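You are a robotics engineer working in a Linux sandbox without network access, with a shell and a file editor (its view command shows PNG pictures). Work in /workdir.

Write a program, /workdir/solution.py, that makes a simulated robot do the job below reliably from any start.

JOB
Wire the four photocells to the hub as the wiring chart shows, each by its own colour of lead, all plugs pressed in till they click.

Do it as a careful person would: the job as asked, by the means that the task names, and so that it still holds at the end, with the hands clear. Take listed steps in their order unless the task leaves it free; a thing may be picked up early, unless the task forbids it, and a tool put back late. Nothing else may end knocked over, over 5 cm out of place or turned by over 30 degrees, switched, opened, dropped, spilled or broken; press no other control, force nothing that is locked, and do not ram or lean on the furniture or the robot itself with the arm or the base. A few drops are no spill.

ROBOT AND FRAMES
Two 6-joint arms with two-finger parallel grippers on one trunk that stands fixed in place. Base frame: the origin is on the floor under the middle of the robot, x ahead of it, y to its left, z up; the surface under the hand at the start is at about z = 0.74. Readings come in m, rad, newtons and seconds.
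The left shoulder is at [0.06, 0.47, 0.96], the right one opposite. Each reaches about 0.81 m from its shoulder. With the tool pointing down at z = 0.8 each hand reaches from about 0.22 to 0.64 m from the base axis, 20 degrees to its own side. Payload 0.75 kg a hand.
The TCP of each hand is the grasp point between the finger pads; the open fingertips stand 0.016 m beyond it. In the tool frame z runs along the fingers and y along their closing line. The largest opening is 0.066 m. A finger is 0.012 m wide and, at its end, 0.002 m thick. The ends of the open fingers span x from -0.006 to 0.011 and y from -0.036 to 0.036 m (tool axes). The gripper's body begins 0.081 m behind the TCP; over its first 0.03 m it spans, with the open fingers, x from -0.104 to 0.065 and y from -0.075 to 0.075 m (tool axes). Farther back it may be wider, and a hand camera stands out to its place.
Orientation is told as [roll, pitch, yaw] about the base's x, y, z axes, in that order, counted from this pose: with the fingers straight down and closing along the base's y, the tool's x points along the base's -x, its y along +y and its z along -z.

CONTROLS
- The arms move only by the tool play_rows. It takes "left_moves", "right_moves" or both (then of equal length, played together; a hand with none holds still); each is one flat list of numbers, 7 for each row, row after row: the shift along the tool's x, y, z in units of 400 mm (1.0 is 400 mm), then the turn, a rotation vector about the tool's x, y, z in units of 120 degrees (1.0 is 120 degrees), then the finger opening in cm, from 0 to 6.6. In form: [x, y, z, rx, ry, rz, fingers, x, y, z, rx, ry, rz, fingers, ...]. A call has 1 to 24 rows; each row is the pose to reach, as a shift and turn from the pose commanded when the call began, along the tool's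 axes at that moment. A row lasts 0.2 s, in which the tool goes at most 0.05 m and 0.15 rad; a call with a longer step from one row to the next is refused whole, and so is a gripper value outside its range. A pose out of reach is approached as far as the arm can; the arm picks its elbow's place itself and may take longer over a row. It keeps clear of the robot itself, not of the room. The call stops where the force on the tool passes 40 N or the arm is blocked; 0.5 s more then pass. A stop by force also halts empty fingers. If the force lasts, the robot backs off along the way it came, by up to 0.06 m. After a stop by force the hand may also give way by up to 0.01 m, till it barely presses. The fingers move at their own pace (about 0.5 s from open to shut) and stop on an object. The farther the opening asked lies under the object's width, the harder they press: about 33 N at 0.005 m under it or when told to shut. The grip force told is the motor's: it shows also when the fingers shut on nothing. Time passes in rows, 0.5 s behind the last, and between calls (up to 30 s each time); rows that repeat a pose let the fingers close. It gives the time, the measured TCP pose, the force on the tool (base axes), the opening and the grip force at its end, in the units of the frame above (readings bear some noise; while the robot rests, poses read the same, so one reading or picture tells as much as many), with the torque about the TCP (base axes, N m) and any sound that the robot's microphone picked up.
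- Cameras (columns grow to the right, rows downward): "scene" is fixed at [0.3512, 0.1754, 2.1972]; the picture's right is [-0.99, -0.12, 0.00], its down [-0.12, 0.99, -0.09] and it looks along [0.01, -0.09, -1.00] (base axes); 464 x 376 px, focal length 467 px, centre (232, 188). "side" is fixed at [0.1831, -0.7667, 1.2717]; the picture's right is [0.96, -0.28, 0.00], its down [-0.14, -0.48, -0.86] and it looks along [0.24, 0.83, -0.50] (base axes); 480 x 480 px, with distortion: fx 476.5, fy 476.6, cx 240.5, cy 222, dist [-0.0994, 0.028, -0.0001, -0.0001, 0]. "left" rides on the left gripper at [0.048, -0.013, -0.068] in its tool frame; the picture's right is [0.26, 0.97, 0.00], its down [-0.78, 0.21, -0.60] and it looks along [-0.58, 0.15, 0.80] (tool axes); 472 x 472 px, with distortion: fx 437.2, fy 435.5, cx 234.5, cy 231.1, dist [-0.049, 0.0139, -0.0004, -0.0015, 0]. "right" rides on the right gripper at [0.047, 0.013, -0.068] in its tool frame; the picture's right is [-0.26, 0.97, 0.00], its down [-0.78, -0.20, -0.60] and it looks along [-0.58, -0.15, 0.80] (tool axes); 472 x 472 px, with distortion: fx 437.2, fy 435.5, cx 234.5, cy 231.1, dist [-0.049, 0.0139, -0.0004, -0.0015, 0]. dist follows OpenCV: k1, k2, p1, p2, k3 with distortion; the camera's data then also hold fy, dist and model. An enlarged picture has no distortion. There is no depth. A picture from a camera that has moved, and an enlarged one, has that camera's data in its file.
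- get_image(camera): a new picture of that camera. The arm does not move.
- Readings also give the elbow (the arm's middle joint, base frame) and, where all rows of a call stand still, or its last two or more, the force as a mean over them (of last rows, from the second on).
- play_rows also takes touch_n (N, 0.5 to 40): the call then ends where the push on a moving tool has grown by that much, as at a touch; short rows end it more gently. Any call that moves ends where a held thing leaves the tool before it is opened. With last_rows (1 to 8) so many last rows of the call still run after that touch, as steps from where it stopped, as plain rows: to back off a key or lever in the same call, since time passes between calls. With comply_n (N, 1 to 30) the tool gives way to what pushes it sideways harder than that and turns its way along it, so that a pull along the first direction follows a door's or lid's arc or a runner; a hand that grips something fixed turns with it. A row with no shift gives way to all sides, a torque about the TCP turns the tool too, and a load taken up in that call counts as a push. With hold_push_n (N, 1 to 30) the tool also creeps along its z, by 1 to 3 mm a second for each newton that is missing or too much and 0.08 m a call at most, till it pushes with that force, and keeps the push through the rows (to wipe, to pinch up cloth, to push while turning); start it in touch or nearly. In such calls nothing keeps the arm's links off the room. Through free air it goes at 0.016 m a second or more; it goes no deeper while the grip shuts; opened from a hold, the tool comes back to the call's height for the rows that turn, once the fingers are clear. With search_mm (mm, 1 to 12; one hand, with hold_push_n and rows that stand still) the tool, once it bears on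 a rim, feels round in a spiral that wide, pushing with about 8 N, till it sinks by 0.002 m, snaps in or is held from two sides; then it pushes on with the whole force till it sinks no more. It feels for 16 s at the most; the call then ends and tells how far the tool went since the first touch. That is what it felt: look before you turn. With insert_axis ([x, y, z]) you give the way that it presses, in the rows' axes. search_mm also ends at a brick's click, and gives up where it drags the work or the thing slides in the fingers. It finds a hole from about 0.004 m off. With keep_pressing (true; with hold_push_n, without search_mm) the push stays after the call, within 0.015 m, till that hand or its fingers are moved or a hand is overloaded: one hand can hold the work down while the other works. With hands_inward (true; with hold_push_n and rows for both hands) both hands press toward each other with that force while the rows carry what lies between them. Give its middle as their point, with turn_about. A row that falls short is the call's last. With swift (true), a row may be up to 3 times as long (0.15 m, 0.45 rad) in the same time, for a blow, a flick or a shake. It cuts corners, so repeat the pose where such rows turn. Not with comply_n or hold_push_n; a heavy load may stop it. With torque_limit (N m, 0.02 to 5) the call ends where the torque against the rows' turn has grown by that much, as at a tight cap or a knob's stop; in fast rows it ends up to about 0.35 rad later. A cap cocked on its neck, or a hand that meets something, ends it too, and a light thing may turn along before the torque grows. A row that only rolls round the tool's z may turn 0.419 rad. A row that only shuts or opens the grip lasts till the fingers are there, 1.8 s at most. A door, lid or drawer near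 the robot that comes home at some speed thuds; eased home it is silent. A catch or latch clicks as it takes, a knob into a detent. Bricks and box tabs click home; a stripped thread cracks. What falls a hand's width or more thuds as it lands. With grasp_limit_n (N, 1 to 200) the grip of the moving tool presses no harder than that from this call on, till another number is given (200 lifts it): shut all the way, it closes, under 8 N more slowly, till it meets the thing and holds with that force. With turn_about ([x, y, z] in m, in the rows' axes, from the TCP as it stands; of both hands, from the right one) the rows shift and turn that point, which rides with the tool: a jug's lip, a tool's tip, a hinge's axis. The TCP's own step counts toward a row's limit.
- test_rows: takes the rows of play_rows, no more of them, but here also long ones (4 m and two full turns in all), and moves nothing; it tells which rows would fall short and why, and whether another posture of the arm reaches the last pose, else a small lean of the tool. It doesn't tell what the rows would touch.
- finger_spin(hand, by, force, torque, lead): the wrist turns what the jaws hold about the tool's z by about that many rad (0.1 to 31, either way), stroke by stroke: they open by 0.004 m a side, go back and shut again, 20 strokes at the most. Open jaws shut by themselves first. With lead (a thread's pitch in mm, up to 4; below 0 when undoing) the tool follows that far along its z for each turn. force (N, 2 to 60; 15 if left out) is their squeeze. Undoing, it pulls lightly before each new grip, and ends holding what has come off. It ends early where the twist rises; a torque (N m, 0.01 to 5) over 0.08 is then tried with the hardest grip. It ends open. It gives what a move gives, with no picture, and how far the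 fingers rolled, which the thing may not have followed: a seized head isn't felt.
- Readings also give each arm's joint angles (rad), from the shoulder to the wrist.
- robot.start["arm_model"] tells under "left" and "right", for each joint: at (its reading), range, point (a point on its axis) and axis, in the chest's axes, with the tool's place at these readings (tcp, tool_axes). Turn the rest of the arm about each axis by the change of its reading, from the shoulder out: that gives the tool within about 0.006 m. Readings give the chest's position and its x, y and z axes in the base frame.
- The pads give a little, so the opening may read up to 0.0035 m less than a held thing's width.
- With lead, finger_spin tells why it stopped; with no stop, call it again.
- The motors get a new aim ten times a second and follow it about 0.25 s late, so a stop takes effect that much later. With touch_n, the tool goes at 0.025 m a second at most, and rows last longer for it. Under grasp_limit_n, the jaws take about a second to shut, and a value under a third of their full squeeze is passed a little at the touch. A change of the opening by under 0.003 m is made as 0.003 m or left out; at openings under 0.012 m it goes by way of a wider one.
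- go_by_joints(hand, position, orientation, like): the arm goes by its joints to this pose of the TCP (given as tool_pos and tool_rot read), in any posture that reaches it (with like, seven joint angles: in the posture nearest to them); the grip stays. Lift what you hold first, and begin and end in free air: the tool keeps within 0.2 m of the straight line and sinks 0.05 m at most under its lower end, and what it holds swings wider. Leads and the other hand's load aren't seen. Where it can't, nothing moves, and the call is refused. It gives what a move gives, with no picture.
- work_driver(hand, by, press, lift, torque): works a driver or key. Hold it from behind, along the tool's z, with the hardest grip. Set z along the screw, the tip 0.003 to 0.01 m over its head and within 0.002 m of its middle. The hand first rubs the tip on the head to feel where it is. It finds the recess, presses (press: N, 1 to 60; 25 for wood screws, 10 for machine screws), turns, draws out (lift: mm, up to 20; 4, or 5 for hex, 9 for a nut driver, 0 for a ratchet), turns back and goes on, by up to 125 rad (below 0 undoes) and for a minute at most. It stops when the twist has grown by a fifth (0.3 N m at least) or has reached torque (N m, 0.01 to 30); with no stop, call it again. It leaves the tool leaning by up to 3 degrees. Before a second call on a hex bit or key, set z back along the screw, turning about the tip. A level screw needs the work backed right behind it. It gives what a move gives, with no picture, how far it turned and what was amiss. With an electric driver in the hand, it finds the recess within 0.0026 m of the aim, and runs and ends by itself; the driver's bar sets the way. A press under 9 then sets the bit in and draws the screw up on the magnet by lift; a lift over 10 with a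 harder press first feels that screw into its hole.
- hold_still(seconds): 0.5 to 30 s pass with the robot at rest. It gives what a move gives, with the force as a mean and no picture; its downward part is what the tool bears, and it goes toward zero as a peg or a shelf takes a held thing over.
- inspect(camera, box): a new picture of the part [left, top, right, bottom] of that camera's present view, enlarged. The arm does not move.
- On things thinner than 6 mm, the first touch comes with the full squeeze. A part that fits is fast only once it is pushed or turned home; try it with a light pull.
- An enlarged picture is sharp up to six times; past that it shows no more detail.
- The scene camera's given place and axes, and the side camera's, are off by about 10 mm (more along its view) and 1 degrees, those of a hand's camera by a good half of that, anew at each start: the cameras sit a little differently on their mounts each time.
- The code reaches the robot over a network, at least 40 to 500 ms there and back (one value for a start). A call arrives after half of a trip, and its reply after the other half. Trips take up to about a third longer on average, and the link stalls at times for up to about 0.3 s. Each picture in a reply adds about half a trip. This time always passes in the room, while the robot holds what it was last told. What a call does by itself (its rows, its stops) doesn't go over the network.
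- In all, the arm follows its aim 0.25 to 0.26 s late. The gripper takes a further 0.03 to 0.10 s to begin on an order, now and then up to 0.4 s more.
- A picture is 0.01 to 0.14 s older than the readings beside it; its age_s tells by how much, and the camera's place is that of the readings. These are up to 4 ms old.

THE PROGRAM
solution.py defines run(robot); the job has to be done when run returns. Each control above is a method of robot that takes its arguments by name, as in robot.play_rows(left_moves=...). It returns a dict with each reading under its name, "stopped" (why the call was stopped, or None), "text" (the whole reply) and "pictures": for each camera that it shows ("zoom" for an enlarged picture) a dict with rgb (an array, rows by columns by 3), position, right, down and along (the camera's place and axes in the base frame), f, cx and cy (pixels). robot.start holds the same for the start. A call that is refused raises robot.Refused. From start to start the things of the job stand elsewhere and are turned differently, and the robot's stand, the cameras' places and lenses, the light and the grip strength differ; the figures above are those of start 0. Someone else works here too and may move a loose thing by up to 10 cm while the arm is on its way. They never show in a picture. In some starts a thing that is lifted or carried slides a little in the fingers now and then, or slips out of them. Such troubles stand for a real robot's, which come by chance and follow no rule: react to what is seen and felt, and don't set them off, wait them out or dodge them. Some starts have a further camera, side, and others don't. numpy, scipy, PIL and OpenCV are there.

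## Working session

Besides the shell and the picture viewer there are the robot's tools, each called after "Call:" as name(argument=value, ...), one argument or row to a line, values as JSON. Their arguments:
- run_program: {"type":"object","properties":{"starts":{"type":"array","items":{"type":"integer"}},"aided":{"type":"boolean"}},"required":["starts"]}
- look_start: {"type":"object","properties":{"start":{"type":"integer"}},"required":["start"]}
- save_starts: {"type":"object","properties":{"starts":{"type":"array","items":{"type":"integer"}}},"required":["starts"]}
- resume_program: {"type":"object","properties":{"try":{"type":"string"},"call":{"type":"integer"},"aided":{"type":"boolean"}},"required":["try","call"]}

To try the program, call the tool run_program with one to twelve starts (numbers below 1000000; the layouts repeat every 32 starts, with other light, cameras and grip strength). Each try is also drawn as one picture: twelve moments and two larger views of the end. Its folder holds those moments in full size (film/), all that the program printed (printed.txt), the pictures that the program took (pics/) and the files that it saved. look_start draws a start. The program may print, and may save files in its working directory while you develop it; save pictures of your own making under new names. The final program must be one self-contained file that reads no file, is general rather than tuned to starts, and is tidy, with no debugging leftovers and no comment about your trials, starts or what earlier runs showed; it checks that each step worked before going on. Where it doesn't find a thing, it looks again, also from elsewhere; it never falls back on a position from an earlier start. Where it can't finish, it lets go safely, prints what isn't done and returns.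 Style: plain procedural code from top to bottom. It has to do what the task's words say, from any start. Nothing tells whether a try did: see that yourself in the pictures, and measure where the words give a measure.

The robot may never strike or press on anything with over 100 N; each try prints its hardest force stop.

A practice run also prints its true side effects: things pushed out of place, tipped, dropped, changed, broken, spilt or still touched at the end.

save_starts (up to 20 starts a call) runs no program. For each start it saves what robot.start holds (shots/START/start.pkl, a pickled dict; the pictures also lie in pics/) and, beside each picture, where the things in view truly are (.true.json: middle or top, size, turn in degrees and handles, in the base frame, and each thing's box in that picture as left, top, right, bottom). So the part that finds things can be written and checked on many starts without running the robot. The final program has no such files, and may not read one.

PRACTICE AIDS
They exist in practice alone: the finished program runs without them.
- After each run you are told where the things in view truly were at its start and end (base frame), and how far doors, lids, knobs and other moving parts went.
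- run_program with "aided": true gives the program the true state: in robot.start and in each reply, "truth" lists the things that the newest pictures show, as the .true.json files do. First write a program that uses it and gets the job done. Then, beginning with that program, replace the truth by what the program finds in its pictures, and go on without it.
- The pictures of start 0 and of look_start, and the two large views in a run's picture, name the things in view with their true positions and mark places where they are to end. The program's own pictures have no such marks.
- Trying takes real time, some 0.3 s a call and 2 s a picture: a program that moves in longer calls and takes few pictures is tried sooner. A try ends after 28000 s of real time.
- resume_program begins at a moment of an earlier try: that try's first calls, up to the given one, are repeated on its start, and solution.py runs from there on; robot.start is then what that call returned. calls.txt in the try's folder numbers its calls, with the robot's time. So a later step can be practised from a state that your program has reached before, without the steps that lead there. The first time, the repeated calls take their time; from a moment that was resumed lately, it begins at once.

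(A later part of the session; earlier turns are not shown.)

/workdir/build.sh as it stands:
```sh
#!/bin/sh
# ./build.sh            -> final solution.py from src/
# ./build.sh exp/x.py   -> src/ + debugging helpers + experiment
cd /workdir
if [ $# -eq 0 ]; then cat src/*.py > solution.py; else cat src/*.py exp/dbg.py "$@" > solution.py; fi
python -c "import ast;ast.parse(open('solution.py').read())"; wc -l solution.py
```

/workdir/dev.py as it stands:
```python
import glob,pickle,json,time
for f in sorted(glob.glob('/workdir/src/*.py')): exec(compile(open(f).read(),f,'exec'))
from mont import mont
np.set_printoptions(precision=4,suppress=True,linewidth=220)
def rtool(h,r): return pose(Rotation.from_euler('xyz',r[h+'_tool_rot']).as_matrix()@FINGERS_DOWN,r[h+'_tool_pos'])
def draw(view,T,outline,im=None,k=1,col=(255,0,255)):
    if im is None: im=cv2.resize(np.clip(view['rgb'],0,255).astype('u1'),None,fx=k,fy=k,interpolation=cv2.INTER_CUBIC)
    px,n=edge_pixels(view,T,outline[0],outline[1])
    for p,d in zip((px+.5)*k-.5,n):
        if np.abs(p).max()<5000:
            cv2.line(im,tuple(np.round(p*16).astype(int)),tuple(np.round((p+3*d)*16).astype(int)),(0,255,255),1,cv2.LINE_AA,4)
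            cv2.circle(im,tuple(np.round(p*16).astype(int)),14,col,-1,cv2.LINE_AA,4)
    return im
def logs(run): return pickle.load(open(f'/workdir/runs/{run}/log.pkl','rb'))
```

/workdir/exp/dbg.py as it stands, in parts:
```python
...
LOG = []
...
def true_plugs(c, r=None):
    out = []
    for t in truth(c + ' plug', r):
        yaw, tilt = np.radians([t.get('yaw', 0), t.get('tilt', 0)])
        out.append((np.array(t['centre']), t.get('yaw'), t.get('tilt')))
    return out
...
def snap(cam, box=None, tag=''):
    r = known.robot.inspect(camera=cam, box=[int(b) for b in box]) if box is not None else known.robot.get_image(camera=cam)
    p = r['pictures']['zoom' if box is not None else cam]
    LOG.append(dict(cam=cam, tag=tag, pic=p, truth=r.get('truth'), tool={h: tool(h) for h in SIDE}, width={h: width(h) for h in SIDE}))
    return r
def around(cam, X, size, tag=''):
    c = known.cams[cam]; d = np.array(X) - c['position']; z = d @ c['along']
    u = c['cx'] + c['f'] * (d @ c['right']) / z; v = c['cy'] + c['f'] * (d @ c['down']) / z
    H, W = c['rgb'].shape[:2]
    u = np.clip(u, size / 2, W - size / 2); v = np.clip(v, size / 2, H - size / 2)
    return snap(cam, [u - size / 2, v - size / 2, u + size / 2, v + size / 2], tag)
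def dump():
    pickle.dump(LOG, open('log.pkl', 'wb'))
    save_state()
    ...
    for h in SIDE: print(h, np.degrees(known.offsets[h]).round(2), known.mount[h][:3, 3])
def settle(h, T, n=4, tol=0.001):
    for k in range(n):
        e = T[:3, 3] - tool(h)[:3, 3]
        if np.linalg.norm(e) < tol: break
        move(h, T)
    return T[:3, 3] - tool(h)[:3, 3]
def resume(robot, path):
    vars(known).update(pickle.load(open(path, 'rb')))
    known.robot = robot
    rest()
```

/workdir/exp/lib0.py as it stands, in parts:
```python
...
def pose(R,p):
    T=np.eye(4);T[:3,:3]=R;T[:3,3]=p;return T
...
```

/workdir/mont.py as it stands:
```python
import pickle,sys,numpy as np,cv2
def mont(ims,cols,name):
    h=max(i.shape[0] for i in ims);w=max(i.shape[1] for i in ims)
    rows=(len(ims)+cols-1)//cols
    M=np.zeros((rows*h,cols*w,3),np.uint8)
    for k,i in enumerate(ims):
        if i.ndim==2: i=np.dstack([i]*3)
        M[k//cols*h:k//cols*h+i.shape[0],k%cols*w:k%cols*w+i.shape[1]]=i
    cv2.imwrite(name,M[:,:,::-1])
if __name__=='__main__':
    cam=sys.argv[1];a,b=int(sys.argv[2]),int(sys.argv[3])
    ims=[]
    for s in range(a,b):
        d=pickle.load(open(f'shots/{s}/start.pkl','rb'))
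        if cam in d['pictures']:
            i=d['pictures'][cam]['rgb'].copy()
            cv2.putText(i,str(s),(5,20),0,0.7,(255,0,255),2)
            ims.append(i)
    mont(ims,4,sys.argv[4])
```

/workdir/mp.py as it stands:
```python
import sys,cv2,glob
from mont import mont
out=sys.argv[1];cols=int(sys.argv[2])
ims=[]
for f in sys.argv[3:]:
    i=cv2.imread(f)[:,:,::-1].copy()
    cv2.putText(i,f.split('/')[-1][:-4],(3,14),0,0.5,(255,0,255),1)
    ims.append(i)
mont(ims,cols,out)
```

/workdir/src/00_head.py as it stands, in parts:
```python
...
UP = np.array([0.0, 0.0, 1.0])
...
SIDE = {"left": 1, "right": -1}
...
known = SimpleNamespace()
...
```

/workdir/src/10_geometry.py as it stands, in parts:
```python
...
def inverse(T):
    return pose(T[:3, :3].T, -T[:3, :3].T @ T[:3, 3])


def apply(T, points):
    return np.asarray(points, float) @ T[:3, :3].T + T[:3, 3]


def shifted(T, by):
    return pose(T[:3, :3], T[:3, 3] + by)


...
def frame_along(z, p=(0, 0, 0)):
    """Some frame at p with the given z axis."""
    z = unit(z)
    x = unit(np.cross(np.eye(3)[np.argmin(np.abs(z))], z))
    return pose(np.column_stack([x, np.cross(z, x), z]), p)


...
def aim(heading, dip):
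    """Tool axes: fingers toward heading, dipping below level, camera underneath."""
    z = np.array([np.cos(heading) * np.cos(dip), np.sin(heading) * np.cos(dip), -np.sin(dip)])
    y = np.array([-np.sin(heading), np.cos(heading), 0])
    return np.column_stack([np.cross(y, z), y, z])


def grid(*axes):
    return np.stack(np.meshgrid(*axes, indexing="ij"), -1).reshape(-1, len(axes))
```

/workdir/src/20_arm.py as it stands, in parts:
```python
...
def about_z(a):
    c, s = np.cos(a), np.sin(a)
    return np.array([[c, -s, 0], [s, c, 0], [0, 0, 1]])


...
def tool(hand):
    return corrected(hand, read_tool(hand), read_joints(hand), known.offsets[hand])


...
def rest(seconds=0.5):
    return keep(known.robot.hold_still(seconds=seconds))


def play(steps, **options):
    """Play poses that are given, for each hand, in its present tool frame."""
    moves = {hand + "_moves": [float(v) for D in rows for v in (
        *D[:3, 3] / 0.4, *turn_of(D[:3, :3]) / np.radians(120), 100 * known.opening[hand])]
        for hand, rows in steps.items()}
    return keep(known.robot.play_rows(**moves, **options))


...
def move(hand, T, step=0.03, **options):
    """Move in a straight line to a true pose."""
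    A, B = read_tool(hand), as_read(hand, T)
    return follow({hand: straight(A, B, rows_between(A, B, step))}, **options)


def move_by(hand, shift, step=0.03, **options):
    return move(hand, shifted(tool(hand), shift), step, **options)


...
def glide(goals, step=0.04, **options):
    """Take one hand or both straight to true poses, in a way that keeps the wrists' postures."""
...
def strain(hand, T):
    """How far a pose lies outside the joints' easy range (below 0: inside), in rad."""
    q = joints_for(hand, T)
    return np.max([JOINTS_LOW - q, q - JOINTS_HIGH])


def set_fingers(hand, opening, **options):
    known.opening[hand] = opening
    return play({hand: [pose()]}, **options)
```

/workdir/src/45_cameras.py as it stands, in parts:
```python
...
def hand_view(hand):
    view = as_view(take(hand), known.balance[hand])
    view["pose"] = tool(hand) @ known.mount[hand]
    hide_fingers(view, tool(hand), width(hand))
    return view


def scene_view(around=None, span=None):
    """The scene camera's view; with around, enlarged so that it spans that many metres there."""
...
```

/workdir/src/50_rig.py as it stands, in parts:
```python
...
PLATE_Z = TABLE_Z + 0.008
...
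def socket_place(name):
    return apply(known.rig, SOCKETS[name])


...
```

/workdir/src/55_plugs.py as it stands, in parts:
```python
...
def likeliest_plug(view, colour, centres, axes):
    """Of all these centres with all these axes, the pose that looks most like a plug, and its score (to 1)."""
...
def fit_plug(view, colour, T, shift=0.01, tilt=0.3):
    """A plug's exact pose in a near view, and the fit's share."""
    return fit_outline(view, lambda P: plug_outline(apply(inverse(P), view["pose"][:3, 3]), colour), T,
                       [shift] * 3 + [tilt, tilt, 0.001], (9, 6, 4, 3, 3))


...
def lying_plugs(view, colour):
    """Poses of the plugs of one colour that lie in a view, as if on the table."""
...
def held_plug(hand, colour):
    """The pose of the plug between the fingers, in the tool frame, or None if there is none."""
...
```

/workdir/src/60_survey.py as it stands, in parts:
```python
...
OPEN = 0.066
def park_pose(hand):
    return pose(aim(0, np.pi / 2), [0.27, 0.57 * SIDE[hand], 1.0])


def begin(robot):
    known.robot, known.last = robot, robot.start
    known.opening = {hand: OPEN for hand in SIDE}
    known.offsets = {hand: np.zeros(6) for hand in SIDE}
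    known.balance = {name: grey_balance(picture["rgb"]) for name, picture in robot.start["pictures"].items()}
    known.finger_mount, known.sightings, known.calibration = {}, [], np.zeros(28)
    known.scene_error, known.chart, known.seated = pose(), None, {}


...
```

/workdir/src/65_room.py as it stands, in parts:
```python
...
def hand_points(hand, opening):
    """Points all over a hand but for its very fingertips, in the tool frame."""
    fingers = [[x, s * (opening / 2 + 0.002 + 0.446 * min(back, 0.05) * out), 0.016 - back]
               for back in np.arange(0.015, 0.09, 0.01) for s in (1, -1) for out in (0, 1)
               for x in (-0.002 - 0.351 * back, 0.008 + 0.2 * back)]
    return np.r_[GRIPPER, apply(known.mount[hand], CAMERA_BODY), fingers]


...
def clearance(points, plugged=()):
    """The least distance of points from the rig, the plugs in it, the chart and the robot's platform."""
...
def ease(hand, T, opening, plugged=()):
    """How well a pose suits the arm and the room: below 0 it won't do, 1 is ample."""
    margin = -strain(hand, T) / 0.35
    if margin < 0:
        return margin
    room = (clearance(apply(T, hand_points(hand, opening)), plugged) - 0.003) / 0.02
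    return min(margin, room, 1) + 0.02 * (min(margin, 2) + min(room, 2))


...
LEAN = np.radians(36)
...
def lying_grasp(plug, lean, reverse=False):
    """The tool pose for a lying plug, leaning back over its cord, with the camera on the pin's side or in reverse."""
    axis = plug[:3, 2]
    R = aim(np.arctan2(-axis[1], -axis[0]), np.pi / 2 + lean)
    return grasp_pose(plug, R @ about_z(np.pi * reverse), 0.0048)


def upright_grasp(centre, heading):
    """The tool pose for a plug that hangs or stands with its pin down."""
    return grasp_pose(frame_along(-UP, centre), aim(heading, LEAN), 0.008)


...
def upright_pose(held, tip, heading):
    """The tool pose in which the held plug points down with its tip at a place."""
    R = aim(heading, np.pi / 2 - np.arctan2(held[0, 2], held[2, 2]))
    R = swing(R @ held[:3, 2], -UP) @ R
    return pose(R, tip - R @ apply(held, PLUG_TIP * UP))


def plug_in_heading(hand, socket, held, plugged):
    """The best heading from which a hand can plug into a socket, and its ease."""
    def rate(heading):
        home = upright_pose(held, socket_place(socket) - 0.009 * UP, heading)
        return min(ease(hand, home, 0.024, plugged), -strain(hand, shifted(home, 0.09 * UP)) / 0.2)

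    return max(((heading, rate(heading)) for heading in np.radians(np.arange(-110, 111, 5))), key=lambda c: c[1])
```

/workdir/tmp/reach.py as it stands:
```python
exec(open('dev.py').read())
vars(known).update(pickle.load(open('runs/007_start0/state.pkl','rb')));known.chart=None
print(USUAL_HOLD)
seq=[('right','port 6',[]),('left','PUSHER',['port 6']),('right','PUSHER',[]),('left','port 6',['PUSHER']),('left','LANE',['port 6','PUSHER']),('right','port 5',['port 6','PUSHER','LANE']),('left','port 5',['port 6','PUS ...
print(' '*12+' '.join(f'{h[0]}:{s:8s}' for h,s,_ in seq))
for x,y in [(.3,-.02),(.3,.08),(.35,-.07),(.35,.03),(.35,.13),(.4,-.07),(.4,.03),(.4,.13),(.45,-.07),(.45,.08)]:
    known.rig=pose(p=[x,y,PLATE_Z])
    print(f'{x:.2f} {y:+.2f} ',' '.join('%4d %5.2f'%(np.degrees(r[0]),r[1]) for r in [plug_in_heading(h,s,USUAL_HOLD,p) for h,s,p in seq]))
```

```bash
cd /workdir; python - <<'E'
s=open('src/65_room.py').read()
s=s.replace('''    room = (clearance(apply(T, hand_points(hand, opening)), plugged) - 0.003) / 0.02
    return min(margin, room, 1) + 0.02 * (min(margin, 2) + min(room, 2))''','''    return min(margin, 1, (clearance(apply(T, hand_points(hand, opening)), plugged) - 0.003) / 0.012)''')
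a=s.index('def plug_in_heading')
s=s[:a]+'''def best_heading(hand, rate):
    """The heading that rates best, with a liking for those from the hand's own front corner, and its rating."""
    rated = [(heading, rate(heading)) for heading in np.radians(np.arange(-110, 111, 5))]
    return max(rated, key=lambda r: r[1] - 0.2 * abs(r[0] + 0.6 * SIDE[hand]))


def plug_in_heading(hand, socket, held, plugged):
    def rate(heading):
        home = upright_pose(held, socket_place(socket) - 0.009 * UP, heading)
        return min(ease(hand, home, 0.024, plugged), -strain(hand, shifted(home, 0.06 * UP)) / 0.25)

    return best_heading(hand, rate)
'''
open('src/65_room.py','w').write(s)
E
python tmp/reach.py | tail -11
cat > src/70_steps.py <<'E'


# ---------------------------------------------------------------- handling plugs

def other(hand):
    return "right" if hand == "left" else "left"


def rise(hand, z):
    if tool(hand)[2, 3] < z - 0.01:
        glide({hand: shifted(tool(hand), (z - tool(hand)[2, 3]) * UP)})


def park(hand):
    rise(hand, 0.98)
    known.opening[hand] = OPEN
    glide({hand: park_pose(hand)})


def backed_off(T, back, up=0.0):
    return shifted(T, up * UP - back * T[:3, 2])


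def pick_up(hand, colour, plug, lean, reverse):
    """Close the fingers on a lying plug. Tells whether they have it."""
    known.opening[hand] = 0.05
    grasp = lying_grasp(plug, lean, reverse)
    glide({hand: backed_off(grasp, 0.08, 0.12)})
    glide({hand: backed_off(grasp, 0.05, 0.02)})
    view = hand_view(hand)
    near = [T for T in lying_plugs(view, colour) if np.linalg.norm(T[:3, 3] - plug[:3, 3]) < 0.025]
    if not near:
        return False
    plug, share = fit_plug(view, colour, near[0])
    log("pick look", plug[:3, 3], plug[:3, 2], share)
    known.opening[hand] = 0.03
    settle(hand, backed_off(lying_grasp(plug, lean, reverse), 0.012, 0.006), 0.002, 3)
    plug, share = fit_plug(hand_view(hand), colour, plug)
    log("pick look", plug[:3, 3], plug[:3, 2], share)
    if share < 0.5:
        return False
    grasp = lying_grasp(plug, lean, reverse)
    move(hand, backed_off(grasp, 0.003, 0.001), 0.01)
    settle(hand, grasp, 0.001)
    log("pick error", grasp[:3, 3] - tool(hand)[:3, 3])
    set_fingers(hand, 0)
    move(hand, backed_off(tool(hand), 0.04, 0.005), 0.015)
    return held_plug(hand, colour) is not None


def hanging_plug(hand, colour, guess, reach):
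    """The pose of the plug that hangs within reach of a guess, or None."""
    view, span = hand_view(hand), np.linspace(-reach, reach, 31)
    T, score = likeliest_plug(view, colour, guess + grid(span, span, span[::3]) @ view["pose"][:3, :3].T, -UP[None])
    T, share = fit_plug(view, colour, T)
    log("hanging", T[:3, 3], T[:3, 2], score, share)
    return T if share > 0.5 else None


def take_hanging(hand, colour):
    """The other hand lifts its lead till the far plug hangs free, and this hand takes that plug."""
    holder = other(hand)
    at = tool(holder)[:3, 3]
    R = aim(-1.2 * SIDE[holder], 0.3)
    rise(holder, 0.95)
    glide({holder: pose(R, [0.33, at[1], 1.34])})
    glide({holder: pose(R, [0.30, 0.05 * SIDE[holder], 1.34])}, 0.025)
    centre = np.array([0.32, 0, 0.975])
    heading, _ = best_heading(hand, lambda h: min(ease(hand, backed_off(upright_grasp(centre, h), back), OPEN)
                                                  for back in (0, 0.1)))
    forward = about_z(heading)[:, 0]
    known.opening[hand] = OPEN
    glide({hand: shifted(upright_grasp(centre, heading), 0.02 * UP - 0.1 * forward)})
    rest(2)
    for reach, back in ((0.05, 0.04), (0.012, 0.022), (0.008, 0)):
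        plug = hanging_plug(hand, colour, centre, reach)
        if plug is None:
            return False
        centre = plug[:3, 3]
        known.opening[hand] = 0.04
        settle(hand, shifted(upright_grasp(centre, heading), -back * forward), 0.0015, 3)
    set_fingers(hand, 0)
    move_by(holder, -0.05 * UP)
    return held_plug(hand, colour) is not None


def plug_in(hand, colour, socket, waiting=None):
    """Press the held plug into a socket. Tells whether it clicked home."""
    held, place = held_plug(hand, colour), socket_place(socket)
    heading, rating = plug_in_heading(hand, socket, held, known.seated)
    log("plug in", hand, socket, np.degrees(heading), rating, held[:3, 3], held[:3, 2])
    over = upright_pose(held, place, heading)
    over[2, 3] = PLATE_Z + 0.16
    rise(hand, over[2, 3])
    glide({hand: over, **(waiting or {})}, 0.025)
    glide({hand: upright_pose(held, place + 0.025 * UP, heading)}, 0.015)
    held = held_plug(hand, colour)
    log("held", held[:3, 3], held[:3, 2])
    for height in (0.016, 0.011, 0.008, 0.006, 0.004, 0.003):
        move(hand, upright_pose(held, place + height * UP, heading))
    log("tip error", apply(tool(hand) @ held, PLUG_TIP * UP) - place)
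    snap(hand, tag=socket)
    reply = play({hand: [pose()] * 2}, hold_push_n=22, search_mm=5, insert_axis=[float(v) for v in held[:3, 2]])
    log("pushed", reply.get("heard"), reply.get(f"the {hand} tool went since the first touch"), reply["stopped"])
    held = held_plug(hand, colour)
    log("face error", apply(tool(hand) @ held, PLUG_FACE * UP) - place, held[:3, 3], held[:3, 2], true_plugs(colour))
    set_fingers(hand, 0.024)
    known.seated[socket] = colour
    move(hand, backed_off(tool(hand), 0.05), 0.015)
    move(hand, backed_off(tool(hand), 0.04, 0.08), 0.025)
    return "snap" in str(reply.get("heard"))
E
cat >> exp/dbg.py <<'E'
def log(*a):
    print(round(known.last['time_s']), *[np.round(x, 3) if isinstance(x, float) else x for x in a])
E
cat > exp/e7.py <<'E'
def table_plugs(colour):
    out=[]
    for y in (0.33,-0.3):
        for T in lying_plugs(scene_view(np.array([0.38,y,0.75]),0.55),colour):
            if all(np.linalg.norm(T[:3,3]-o[:3,3])>.02 for o in out) and abs(T[1,3]-known.rig[1,3])>0.12 and T[0,3]<0.55: out.append(T)
    log(colour,[(T[:3,3],T[:3,2].round(2)) for T in out],true_plugs(colour))
    return out
def grab(hand,colour):
    c=[(ease(hand,lying_grasp(T,LEAN),0.03,known.seated),i,T) for i,T in enumerate(table_plugs(colour))]
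    log('ease',[x[0] for x in c]); ok=pick_up(hand,colour,max(c)[2],LEAN,False); log('picked',ok); assert ok
def shot(tag):
    around('scene',apply(known.rig,[0.05,0,0]),150,tag)
    if 'side' in known.cams: around('side',apply(known.rig,[0.05,0,0.05]),200,tag)
def wait_pose(hand,socket):
    p=socket_place(socket)
    return pose(aim(-1.0*SIDE[hand],0.6),[known.rig[0,3]+0.03,p[1]+0.2*SIDE[hand],0.96])
def run(robot):
    resume(robot,'/workdir/runs/007_start0/state.pkl'); known.chart=None; known.seated={}
    try:
        for colour,picker,s1,s2 in (('blue','left','port 6','PUSHER'),('yellow','right','LANE','port 5')):
            grab(picker,colour); h=other(picker)
            ok=take_hanging(h,colour); log('taken',ok); snap(h); assert ok
            plug_in(h,colour,s1,{picker:wait_pose(picker,s1)}); park(h)
            plug_in(picker,colour,s2); park(picker); shot(colour)
        for colour,h,s1,s2 in (('green','left','port 1','WIDE'),('red','right','OUTFEED','port 3')):
            for s in (s1,s2):
                grab(h,colour); plug_in(h,colour,s); park(h); shot(colour)
    finally:
        dump()
E
./build.sh exp/e7.py
```

```text
            r:port 6   l:PUSHER   r:PUSHER   l:port 6   l:LANE     r:port 5   l:port 5   l:port 1   l:WIDE     r:OUTFEED  r:port 3   l:port 3   r:PUSHER  
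0.30 -0.02   105  0.99  -20  1.00   10  1.00 -100  0.83  -10  1.00  -20  0.43 -105  1.00 -100  1.00  -14  1.00   80  1.00   35  0.36  -45  0.36    0  1.00
0.30 +0.08    95  0.98  -14  1.00   20  1.00 -100  1.00   -5  1.00   90  0.42  -95  1.00 -110  0.80  -10  1.00   90  1.00   35  0.36   25  0.39  105  0.88
0.35 -0.07   -10  1.00  -29  0.59    5  1.00  -40  0.46  -10  1.00  -29  1.00  -35  0.70  -20  1.00  -14  0.97   70  1.00   20  1.00  -25  1.00    0  1.00
0.35 +0.03    20  1.00  -14  0.99   10  1.00  -25  1.00   -5  1.00  -20  0.79  -25  0.93   -5  1.00  -10  0.98   80  1.00   25  0.99  -20  1.00    0  0.97
0.35 +0.13    20  1.00   -5  1.00   25  0.64  -20  1.00  -65  1.00   90  0.42  -25  0.93   40  0.97    0  1.00   90  1.00   35  0.53    0  1.00   80  0.64
0.40 -0.07     0  1.00  -35  0.35    0  1.00  -40  0.26   -5  1.00  -29  1.00  -35  0.54  -14  1.00  -20  0.73   70  1.00   14  1.00  -20  0.95    0  1.00
0.40 +0.03    14  1.00  -14  0.87   10  0.96  -25  0.84    0  1.00  -14  0.75  -20  0.84  -10  1.00   -5  1.00   80  1.00   20  0.96  -14  1.00   80  0.88
0.40 +0.13    20  1.00    0  1.00   29  0.43  -14  1.00  -65  1.00   90  0.42  -85  1.00   20  1.00    5  1.00   80  0.84   40  0.39   -5  1.00   70  0.44
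0.45 -0.07     5  1.00  -45 -0.10    0  1.00  -50  0.08  -10  0.82  -29  0.99  -35  0.35  -10  1.00  -20  0.50   70  1.00   10  1.00  -20  0.78    0  1.00
0.45 +0.08    10  1.00   -5  0.85   25  0.49  -14  0.96  -65  1.00   -5  0.43  -85  1.00   -5  1.00    0  1.00   75  0.81   29  0.54   -5  1.00   65  0.44
1046 solution.py
```

Call:
resume_program(
  try="007_start0",
  call=51,
  aided=true,
)

```text
start 0: the program crashed; ended at 92 s after 6 calls; force stops 0; side effects: none; picture: runs/010_start0/film.png
truly, at the start (base frame, m): yellow lead middle [0.463, -0.377, 0.743]; yellow plug middle [0.349, -0.318, 0.746], turned -106.0 degrees; yellow plug middle [0.335, -0.365, 0.746], turned -106.0 degrees; green lead middle [0.386, 0.276, 0.743]; green plug middle [0.289, 0.343, 0.746], turned -130.0 degrees; green plug middle [0.258, 0.306, 0.746], turned -130.0 degrees; blue lead middle [0.521, 0.461, 0.743]; blue plug middle [0.396, 0.489, 0.746], turned -92.0 degrees; blue plug middle [0.394, 0.441, 0.746], turned -92.0 degrees; red lead middle [0.373, -0.105, 0.743]; red plug middle [0.277, -0.038, 0.746], turned -58.0 degrees; red plug middle [0.303, -0.078, 0.746], turned -58.0 degrees; wiring chart middle [0.701, 0.09, 0.873], turned -83.0 degrees
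truly, at the end (base frame, m): yellow lead middle [0.463, -0.377, 0.743]; yellow plug middle [0.349, -0.318, 0.746], turned -106.0 degrees; yellow plug middle [0.335, -0.365, 0.746], turned -106.0 degrees; green lead middle [0.386, 0.276, 0.743]; green plug middle [0.289, 0.343, 0.746], turned -130.0 degrees; green plug middle [0.258, 0.306, 0.746], turned -130.0 degrees; blue lead middle [0.521, 0.461, 0.743]; blue plug middle [0.396, 0.489, 0.746], turned -92.0 degrees; blue plug middle [0.394, 0.441, 0.746], turned -92.0 degrees; red lead middle [0.373, -0.105, 0.743]; red plug middle [0.277, -0.038, 0.746], turned -58.0 degrees; red plug middle [0.303, -0.078, 0.746], turned -58.0 degrees; short belt module middle [0.325, -0.72, 0.747], turned -91.0 degrees; long belt module middle [0.235, -0.735, 0.747], turned -88.0 degrees; long belt module middle [0.415, -0.735, 0.747], turned -91.0 degrees; long belt module middle [0.325, -0.835, 0.747], turned -93.0 degrees
85 blue [(array([0.3992, 0.4449, 0.7463]), array([-1.,  0.,  0.])), (array([0.3979, 0.493 , 0.7463]), array([-1.,  0.,  0.]))] [(array([0.396, 0.489, 0.746]), -92.0, 90), (array([0.394, 0.441, 0.746]), -92.0, 90)]
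85 ease [1, 1]
91 pick look [0.3962 0.4939 0.7462] [-0.9997  0.0214  0.0098] 1.0
Traceback (most recent call last):
  File "solution.py", line 1038, in run
    grab(picker,colour); h=other(picker)
    ~~~~^^^^^^^^^^^^^^^
  File "solution.py", line 1027, in grab
    log('ease',[x[0] for x in c]); ok=pick_up(hand,colour,max(c)[2],LEAN,False); log('picked',ok); assert ok
                                      ~~~~~~~^^^^^^^^^^^^^^^^^^^^^^^^^^^^^^^^^^
  File "solution.py", line 892, in pick_up
    settle(hand, backed_off(lying_grasp(plug, lean, reverse), 0.012, 0.006), 0.002, 3)
    ~~~~~~^^^^^^^^^^^^^^^^^^^^^^^^^^^^^^^^^^^^^^^^^^^^^^^^^^^^^^^^^^^^^^^^^^^^^^^^^^^^
  File "solution.py", line 1007, in settle
    for k in range(n):
             ~~~~~^^^
TypeError: 'float' object cannot be interpreted as an integer
```

```bash
cd /workdir; python - <<'E'
s=open('exp/dbg.py').read()
a=s.index('def settle');b=s.index('def resume')
open('exp/dbg.py','w').write(s[:a]+s[b:])
E
./build.sh exp/e7.py
```

```text
1040 solution.py
```

Call:
resume_program(
  try="007_start0",
  call=51,
  aided=true,
)

```text
start 0: the program crashed; ended at 159 s after 44 calls; force stops 0; side effects: blue cell lead a is still touched; blue cell lead b is still touched; picture: runs/011_start0/film.png
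truly, at the start (base frame, m): yellow lead middle [0.463, -0.377, 0.743]; yellow plug middle [0.349, -0.318, 0.746], turned -106.0 degrees; yellow plug middle [0.335, -0.365, 0.746], turned -106.0 degrees; green lead middle [0.386, 0.276, 0.743]; green plug middle [0.289, 0.343, 0.746], turned -130.0 degrees; green plug middle [0.258, 0.306, 0.746], turned -130.0 degrees; blue lead middle [0.521, 0.461, 0.743]; blue plug middle [0.396, 0.489, 0.746], turned -92.0 degrees; blue plug middle [0.394, 0.441, 0.746], turned -92.0 degrees; red lead middle [0.373, -0.105, 0.743]; red plug middle [0.277, -0.038, 0.746], turned -58.0 degrees; red plug middle [0.303, -0.078, 0.746], turned -58.0 degrees; wiring chart middle [0.701, 0.09, 0.873], turned -83.0 degrees
truly, at the end (base frame, m): yellow lead middle [0.463, -0.377, 0.743]; yellow plug middle [0.349, -0.318, 0.746], turned -106.0 degrees; yellow plug middle [0.335, -0.365, 0.746], turned -106.0 degrees; green lead middle [0.386, 0.276, 0.743]; green plug middle [0.289, 0.343, 0.746], turned -130.0 degrees; green plug middle [0.258, 0.306, 0.746], turned -130.0 degrees; blue lead middle [0.44, 0.115, 0.886]; blue plug middle [0.436, 0.175, 0.954], turned -144.0 degrees; blue plug middle [0.401, -0.015, 0.801], turned 123.0 degrees; red lead middle [0.373, -0.105, 0.743]; red plug middle [0.277, -0.038, 0.746], turned -58.0 degrees; red plug middle [0.303, -0.078, 0.746], turned -58.0 degrees; wiring chart middle [0.701, 0.09, 0.873], turned -83.0 degrees
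85 blue [(array([0.3992, 0.4449, 0.7463]), array([-1.,  0.,  0.])), (array([0.3979, 0.493 , 0.7463]), array([-1.,  0.,  0.]))] [(array([0.396, 0.489, 0.746]), -92.0, 90), (array([0.394, 0.441, 0.746]), -92.0, 90)]
85 ease [1, 1]
91 pick look [0.3962 0.4939 0.7462] [-0.9997  0.0214  0.0098] 1.0
93 pick look [0.3961 0.4935 0.7447] [-0.9997  0.0203  0.0109] 0.938
96 pick error [-0.0008  0.0001 -0.0001]
99 picked True
121 hanging [0.3365 0.0309 0.9566] [-0.0258 -0.0462 -0.9986] 1.0 0.955
126 hanging [0.3375 0.032  0.9565] [ 0.006  -0.0263 -0.9996] 1.0 1.0
129 hanging [0.3376 0.032  0.9563] [ 0.0159 -0.0322 -0.9994] 1.0 0.977
134 taken True
134 plug in right port 6 10.0 1 [ 0.0033 -0.0006  0.0154] [ 0.6301 -0.0404  0.7754]
142 held [0.0064 0.0002 0.0117] [0.8116 0.0012 0.5842]
150 tip error [-0.     -0.0005  0.0026]
158 pushed snap [-0.0005, 0.0001, -0.0069] stopped in row 2 (right hand): it sank and bears again, or is held from two sides; the commanded pose is now the measured one
Traceback (most recent call last):
  File "solution.py", line 1034, in run
    plug_in(h,colour,s1,{picker:wait_pose(picker,s1)}); park(h)
    ~~~~~~~^^^^^^^^^^^^^^^^^^^^^^^^^^^^^^^^^^^^^^^^^^^
  File "solution.py", line 961, in plug_in
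    log("face error", apply(tool(hand) @ held, PLUG_FACE * UP) - place, held[:3, 3], held[:3, 2], true_plugs(colour))
                            ~~~~~~~~~~~^~~~~~
ValueError: matmul: Input operand 1 does not have enough dimensions (has 0, gufunc core with signature (n?,k),(k,m?)->(n?,m?) requires 1)
```

```bash
cd /workdir; df -h . | tail -1; ls runs/011_start0/pics | head -40 | tr '\n' ' '; cat runs/011_start0/pics/$(ls runs/011_start0/pics | grep json | tail -1) | head -c 700; python mp.py tmp/a.png 3 $(ls runs/011_start0/pics/*.png | tail -9)
```

```text
/dev/vda        252G  1.8G   80G   3% /
067_scene.json 067_scene.png 069_zoom.json 069_zoom.png 070_zoom.json 070_zoom.png 074_left.json 074_left.png 076_left.json 076_left.png 082_left.json 082_left.png 091_right.json 091_right.png 096_right.json 096_right.png 099_right.json 099_right.png 104_right.json 104_right.png 105_right.json 105_right.png 106_right.json 106_right.png 110_right.json 110_right.png 118_right.json 118_right.png 121_right.json 121_right.png {"position": [0.3191, -0.0218, 0.8134], "right": [-0.0444, 0.985, 0.1663], "down": [-0.0542, -0.1686, 0.9842], "along": [0.9976, 0.0346, 0.0609], "f": 437.2, "cx": 234.5, "cy": 231.1, "fy": 435.5, "dist": [-0.049, 0.0139, -0.0004, -0.0015, 0], "model": "radial", "age_s": 0.041}
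```

View /workdir/tmp/a.png

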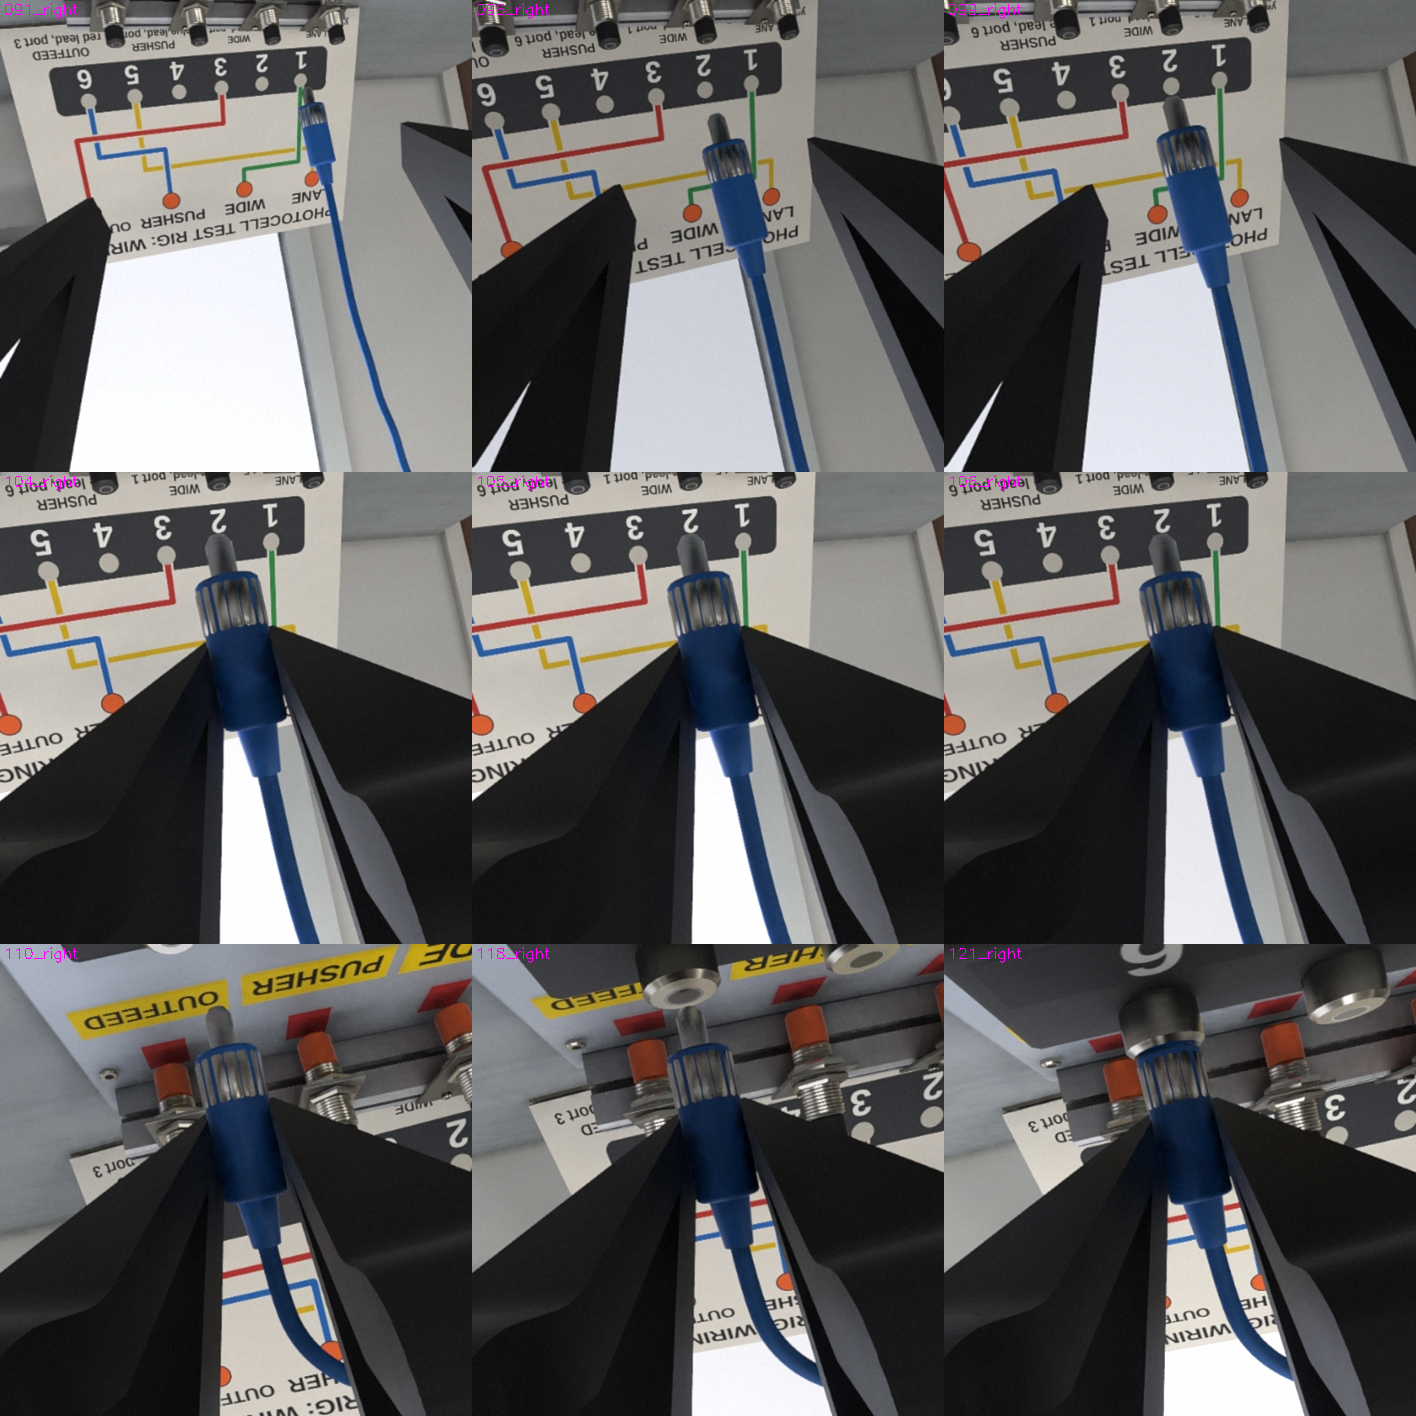

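```bash
cd /workdir
python - <<'E'
s=open('src/70_steps.py').read()
s=s.replace('''def pick_up(hand''','''def close_on(hand, plug):
    """Shut the fingers on a plug, which they bring to the middle between them."""
    set_fingers(hand, 0)
    seen = inverse(tool(hand)) @ plug
    known.held[hand] = frame_along(seen[:3, 2] * [1, 0, 1], seen[:3, 3] * [1, 0, 1])


def pick_up(hand''')
s=s.replace('''    set_fingers(hand, 0)
    move(hand, backed''','''    close_on(hand, plug)
    move(hand, backed''').replace('''    set_fingers(hand, 0)
    move_by''','''    close_on(hand, plug)
    move_by''')
open('src/70_steps.py','w').write(s)
s=open('src/60_survey.py').read()
s=s.replace("known.chart, known.seated = pose(), None, {}","known.chart, known.seated, known.held = pose(), None, {}, {}")
open('src/60_survey.py','w').write(s)
s=open('exp/dbg.py').read()
s+='''
TAG = ['']
_take = take
def take(camera, box=None):
    p = _take(camera, box)
    LOG.append(dict(cam=camera, tag=TAG[0], pic=dict(p, rgb=cv2.imencode('.png', p['rgb'])[1]), t=known.last['time_s'], tool={h: tool(h) for h in SIDE},
                    width={h: width(h) for h in SIDE}, held=dict(getattr(known, 'held', {})), seated=dict(known.seated)))
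    return p
'''
open('exp/dbg.py','w').write(s)
s=open('dev.py').read()
s=s.replace("def logs(run): return pickle.load(open(f'/workdir/runs/{run}/log.pkl','rb'))",'''def logs(run):
    L=pickle.load(open(f'/workdir/runs/{run}/log.pkl','rb'))
    for e in L:
        if e['pic']['rgb'].ndim<3: e['pic']['rgb']=cv2.imdecode(e['pic']['rgb'],1)
    return L
def state(run): vars(known).update(pickle.load(open(f'/workdir/runs/{run}/state.pkl','rb')))''')
open('dev.py','w').write(s)
E
cat > lg.py <<'E'
# lg.py RUN COLS [index | tag-substring ...]
import sys
exec(open('dev.py').read())
L=logs(sys.argv[1]);A=sys.argv[3:]
idx=[i for a in A for i in ([int(a)%len(L)] if a.lstrip('-').isdigit() else [i for i,e in enumerate(L) if a in e['cam']+':'+e['tag']])]
if not A: print([(i,e['cam'],e['tag'],round(e.get('t',0))) for i,e in enumerate(L)]); sys.exit()
ims=[]
for i in idx:
    im=L[i]['pic']['rgb'].copy();cv2.putText(im,f"{i} {L[i]['tag']} {L[i].get('t','')}",(4,im.shape[0]-6),0,.5,(255,0,255),1);ims.append(im)
mont(ims,int(sys.argv[2]),'tmp/a.png')
E
python - <<'E'
s=open('/workdir/exp/e7.py').read()
s='''_held=held_plug
def held_plug(hand,colour):
    TAG[0]='held '+colour; T=_held(hand,colour); TAG[0]=''
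    return known.held[hand]
'''+s.replace("known.seated={}","known.seated={}; known.held={}").replace("150,tag)","150,'shot '+tag)").replace("200,tag)","200,'shot '+tag)")
open('/workdir/exp/e7.py','w').write(s)
E
sed -i 's/, reply\["stopped"\])$/, reply["stopped"][30:70])/' src/70_steps.py
./build.sh exp/e7.py
```

```text
1059 solution.py
```

Call:
resume_program(
  try="007_start0",
  call=51,
  aided=true,
)

```text
start 0: the program crashed; ended at 413 s after 176 calls; force stops 0; side effects: green cell lead a is still touched; picture: runs/012_start0/film.png
truly, at the start (base frame, m): yellow lead middle [0.463, -0.377, 0.743]; yellow plug middle [0.349, -0.318, 0.746], turned -106.0 degrees; yellow plug middle [0.335, -0.365, 0.746], turned -106.0 degrees; green lead middle [0.386, 0.276, 0.743]; green plug middle [0.289, 0.343, 0.746], turned -130.0 degrees; green plug middle [0.258, 0.306, 0.746], turned -130.0 degrees; blue lead middle [0.521, 0.461, 0.743]; blue plug middle [0.396, 0.489, 0.746], turned -92.0 degrees; blue plug middle [0.394, 0.441, 0.746], turned -92.0 degrees; red lead middle [0.373, -0.105, 0.743]; red plug middle [0.277, -0.038, 0.746], turned -58.0 degrees; red plug middle [0.303, -0.078, 0.746], turned -58.0 degrees; wiring chart middle [0.701, 0.09, 0.873], turned -83.0 degrees
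truly, at the end (base frame, m): yellow lead middle [0.497, 0.063, 0.83]; yellow plug middle [0.512, 0.19, 0.837], turned -23.0 degrees; green lead middle [0.423, 0.187, 0.789]; green plug middle [0.402, 0.175, 0.805], turned -94.0 degrees; green plug middle [0.284, 0.277, 0.747], turned -131.0 degrees; blue lead middle [0.458, 0.073, 0.813]; red lead middle [0.373, -0.105, 0.743]; red plug middle [0.277, -0.038, 0.746], turned -58.0 degrees; red plug middle [0.303, -0.078, 0.746], turned -58.0 degrees; short belt module middle [0.325, -0.72, 0.747], turned -91.0 degrees; long belt module middle [0.235, -0.735, 0.747], turned -88.0 degrees; wiring chart middle [0.701, 0.09, 0.873], turned -83.0 degrees; long belt module middle [0.415, -0.735, 0.747], turned -91.0 degrees; long belt module middle [0.325, -0.835, 0.747], turned -93.0 degrees; short belt module middle [0.415, -0.835, 0.747], turned -93.0 degrees
046  0.0009]
241 picked True
260 hanging [ 0.3264 -0.0463  0.9756] [-0.0192  0.0465 -0.9987] 0.9875 1.0
265 hanging [ 0.3279 -0.0488  0.9756] [ 0.0002  0.0287 -0.9996] 1.0 0.998
270 hanging [ 0.3275 -0.0487  0.9757] [ 0.0148  0.0277 -0.9995] 1.0 0.985
276 taken True
276 plug in left LANE -70.0 1 [0.0058 0.     0.0113] [0.8105 0.     0.5857]
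285 held [0.0058 0.     0.0113] [0.8105 0.     0.5857]
293 tip error [-0.0007  0.0008  0.0018]
302 pushed snap [-0.0001, 0.0003, -0.0067] it sank and bears again, or is held from
302 face error [ 0.0001 -0.0001  0.0013] [0.0058 0.     0.0113] [0.8105 0.     0.5857] [(array([0.431, 0.002, 0.96 ]), -37.0, 2), (array([0.512, 0.19 , 0.837]), -23.0, 2)]
313 plug in right port 5 -5.0 0.543 [ 0.0001 -0.      0.0108] [0.7979 0.     0.6028]
324 held [ 0.0001 -0.      0.0108] [0.7979 0.     0.6028]
332 tip error [-0.     -0.0005  0.0032]
338 pushed snap [-0.0005, 0.0, -0.0072]  it sank and bears again, or is held fro
338 face error [ 0.0004 -0.0003  0.0002] [ 0.0001 -0.      0.0108] [0.7979 0.     0.6028] [(array([0.4  , 0.023, 0.801]), -100.0, 0), (array([0.512, 0.19 , 0.837]), -23.0, 2)]
351 green [(array([0.263 , 0.3087, 0.7463]), array([-0.77,  0.64,  0.  ])), (array([0.2933, 0.3456, 0.7463]), array([-0.77,  0.64,  0.  ]))] [(array([0.289, 0.343, 0.746]), -130.0, 90), (array([0.258, 0.306, 0.746]), -130.0, 90)]
351 ease [np.float64(-0.5165594631011198), 1]
359 pick look [0.291  0.3457 0.7466] [-0.7707  0.6371 -0.01  ] 1.0
362 pick look [0.2904 0.3459 0.7448] [-0.771   0.6366 -0.0163] 0.936
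369 pick error [ 0.002  -0.0012  0.0005]
372 picked True
372 plug in left port 1 0.0 1 [0.0016 0.     0.0125] [0.7911 0.     0.6116]
387 held [0.0016 0.     0.0125] [0.7911 0.     0.6116]
394 tip error [0.0003 0.0009 0.0024]
Traceback (most recent call last):
  File "solution.py", line 1057, in run
    grab(h,colour); plug_in(h,colour,s); park(h); shot(colour)
                    ~~~~~~~^^^^^^^^^^^^
  File "solution.py", line 966, in plug_in
    log("pushed", reply.get("heard"), reply.get(f"the {hand} tool went since the first touch"), reply["stopped"][30:70])
                                                                                                ~~~~~~~~~~~~~~~~^^^^^^^
TypeError: 'NoneType' object is not subscriptable
```

```bash
cd /workdir; sed -n 3,30p runs/012_start0/printed.txt | cut -c1-220; python lg.py 012_start0 3 shot LANE "port 5" "port 1" PUSHER; tail -3 runs/012_start0/calls.txt
```

```text
91 pick look [0.3962 0.4939 0.7462] [-0.9997  0.0214  0.0098] 1.0
93 pick look [0.3961 0.4935 0.7447] [-0.9997  0.0203  0.0109] 0.938
96 pick error [-0.0008  0.0001 -0.0001]
99 picked True
121 hanging [0.3323 0.0293 0.9565] [-0.0566 -0.0563 -0.9968] 1.0 0.977
126 hanging [0.335  0.0317 0.9559] [-0.0034 -0.0223 -0.9997] 1.0 1.0
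129 hanging [0.3355 0.0317 0.9558] [-0.0018 -0.0267 -0.9996] 1.0 1.0
134 taken True
134 plug in right port 6 15.0 1 [ 0.0072 -0.      0.0107] [ 0.8167 -0.      0.577 ]
142 held [ 0.0072 -0.      0.0107] [ 0.8167 -0.      0.577 ]
150 tip error [-0.0002 -0.0008  0.0035]
168 pushed snap [-0.0028, -0.0006, -0.0078]  it sank and bears again, or is held fro
168 face error [-0.0017 -0.0003 -0.0016] [ 0.0072 -0.      0.0107] [ 0.8167 -0.      0.577 ] [(array([0.434, 0.175, 0.952]), -144.0, 2), (array([ 0.4  , -0.015,  0.801]), 127.0, 0)]
180 plug in left PUSHER -5.0 1 [0.0049 0.     0.0146] [ 0.8186 -0.      0.5743]
190 held [0.0049 0.     0.0146] [ 0.8186 -0.      0.5743]
197 tip error [-0.0009  0.0005  0.0023]
208 pushed snap [0.0018, 0.0003, -0.0089] it sank and bears again, or is held from
208 face error [0.0022 0.0005 0.0004] [0.0049 0.     0.0146] [ 0.8186 -0.      0.5743] [(array([0.513, 0.043, 0.837]), -96.0, 3), (array([ 0.4  , -0.015,  0.801]), 127.0, 0)]
219 yellow [(array([0.4829, 0.2212, 0.7463]), array([-0.17,  0.98,  0.  ])), (array([ 0.346 , -0.36  ,  0.7463]), array([-0.94,  0.34,  0.  ])), (array([ 0.3568, -0.3143,  0.7463]), array([-0.98,  0.17,  0.  ]))] [(array
219 ease [np.float64(-0.7554013259654052), 1, 1]
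227 pick look [ 0.3557 -0.3148  0.7467] [-0.9619  0.2729  0.0136] 1.0
231 pick look [ 0.3563 -0.3147  0.7466] [-0.9627  0.2703 -0.0128] 0.982
238 pick error [ 0.0038 -0.0046  0.0009]
241 picked True
260 hanging [ 0.3264 -0.0463  0.9756] [-0.0192  0.0465 -0.9987] 0.9875 1.0
265 hanging [ 0.3279 -0.0488  0.9756] [ 0.0002  0.0287 -0.9996] 1.0 0.998
270 hanging [ 0.3275 -0.0487  0.9757] [ 0.0148  0.0277 -0.9995] 1.0 0.985
276 taken True
225 394.2 s play_rows
226 394.7 s get_image
227 412.6 s play_rows
```

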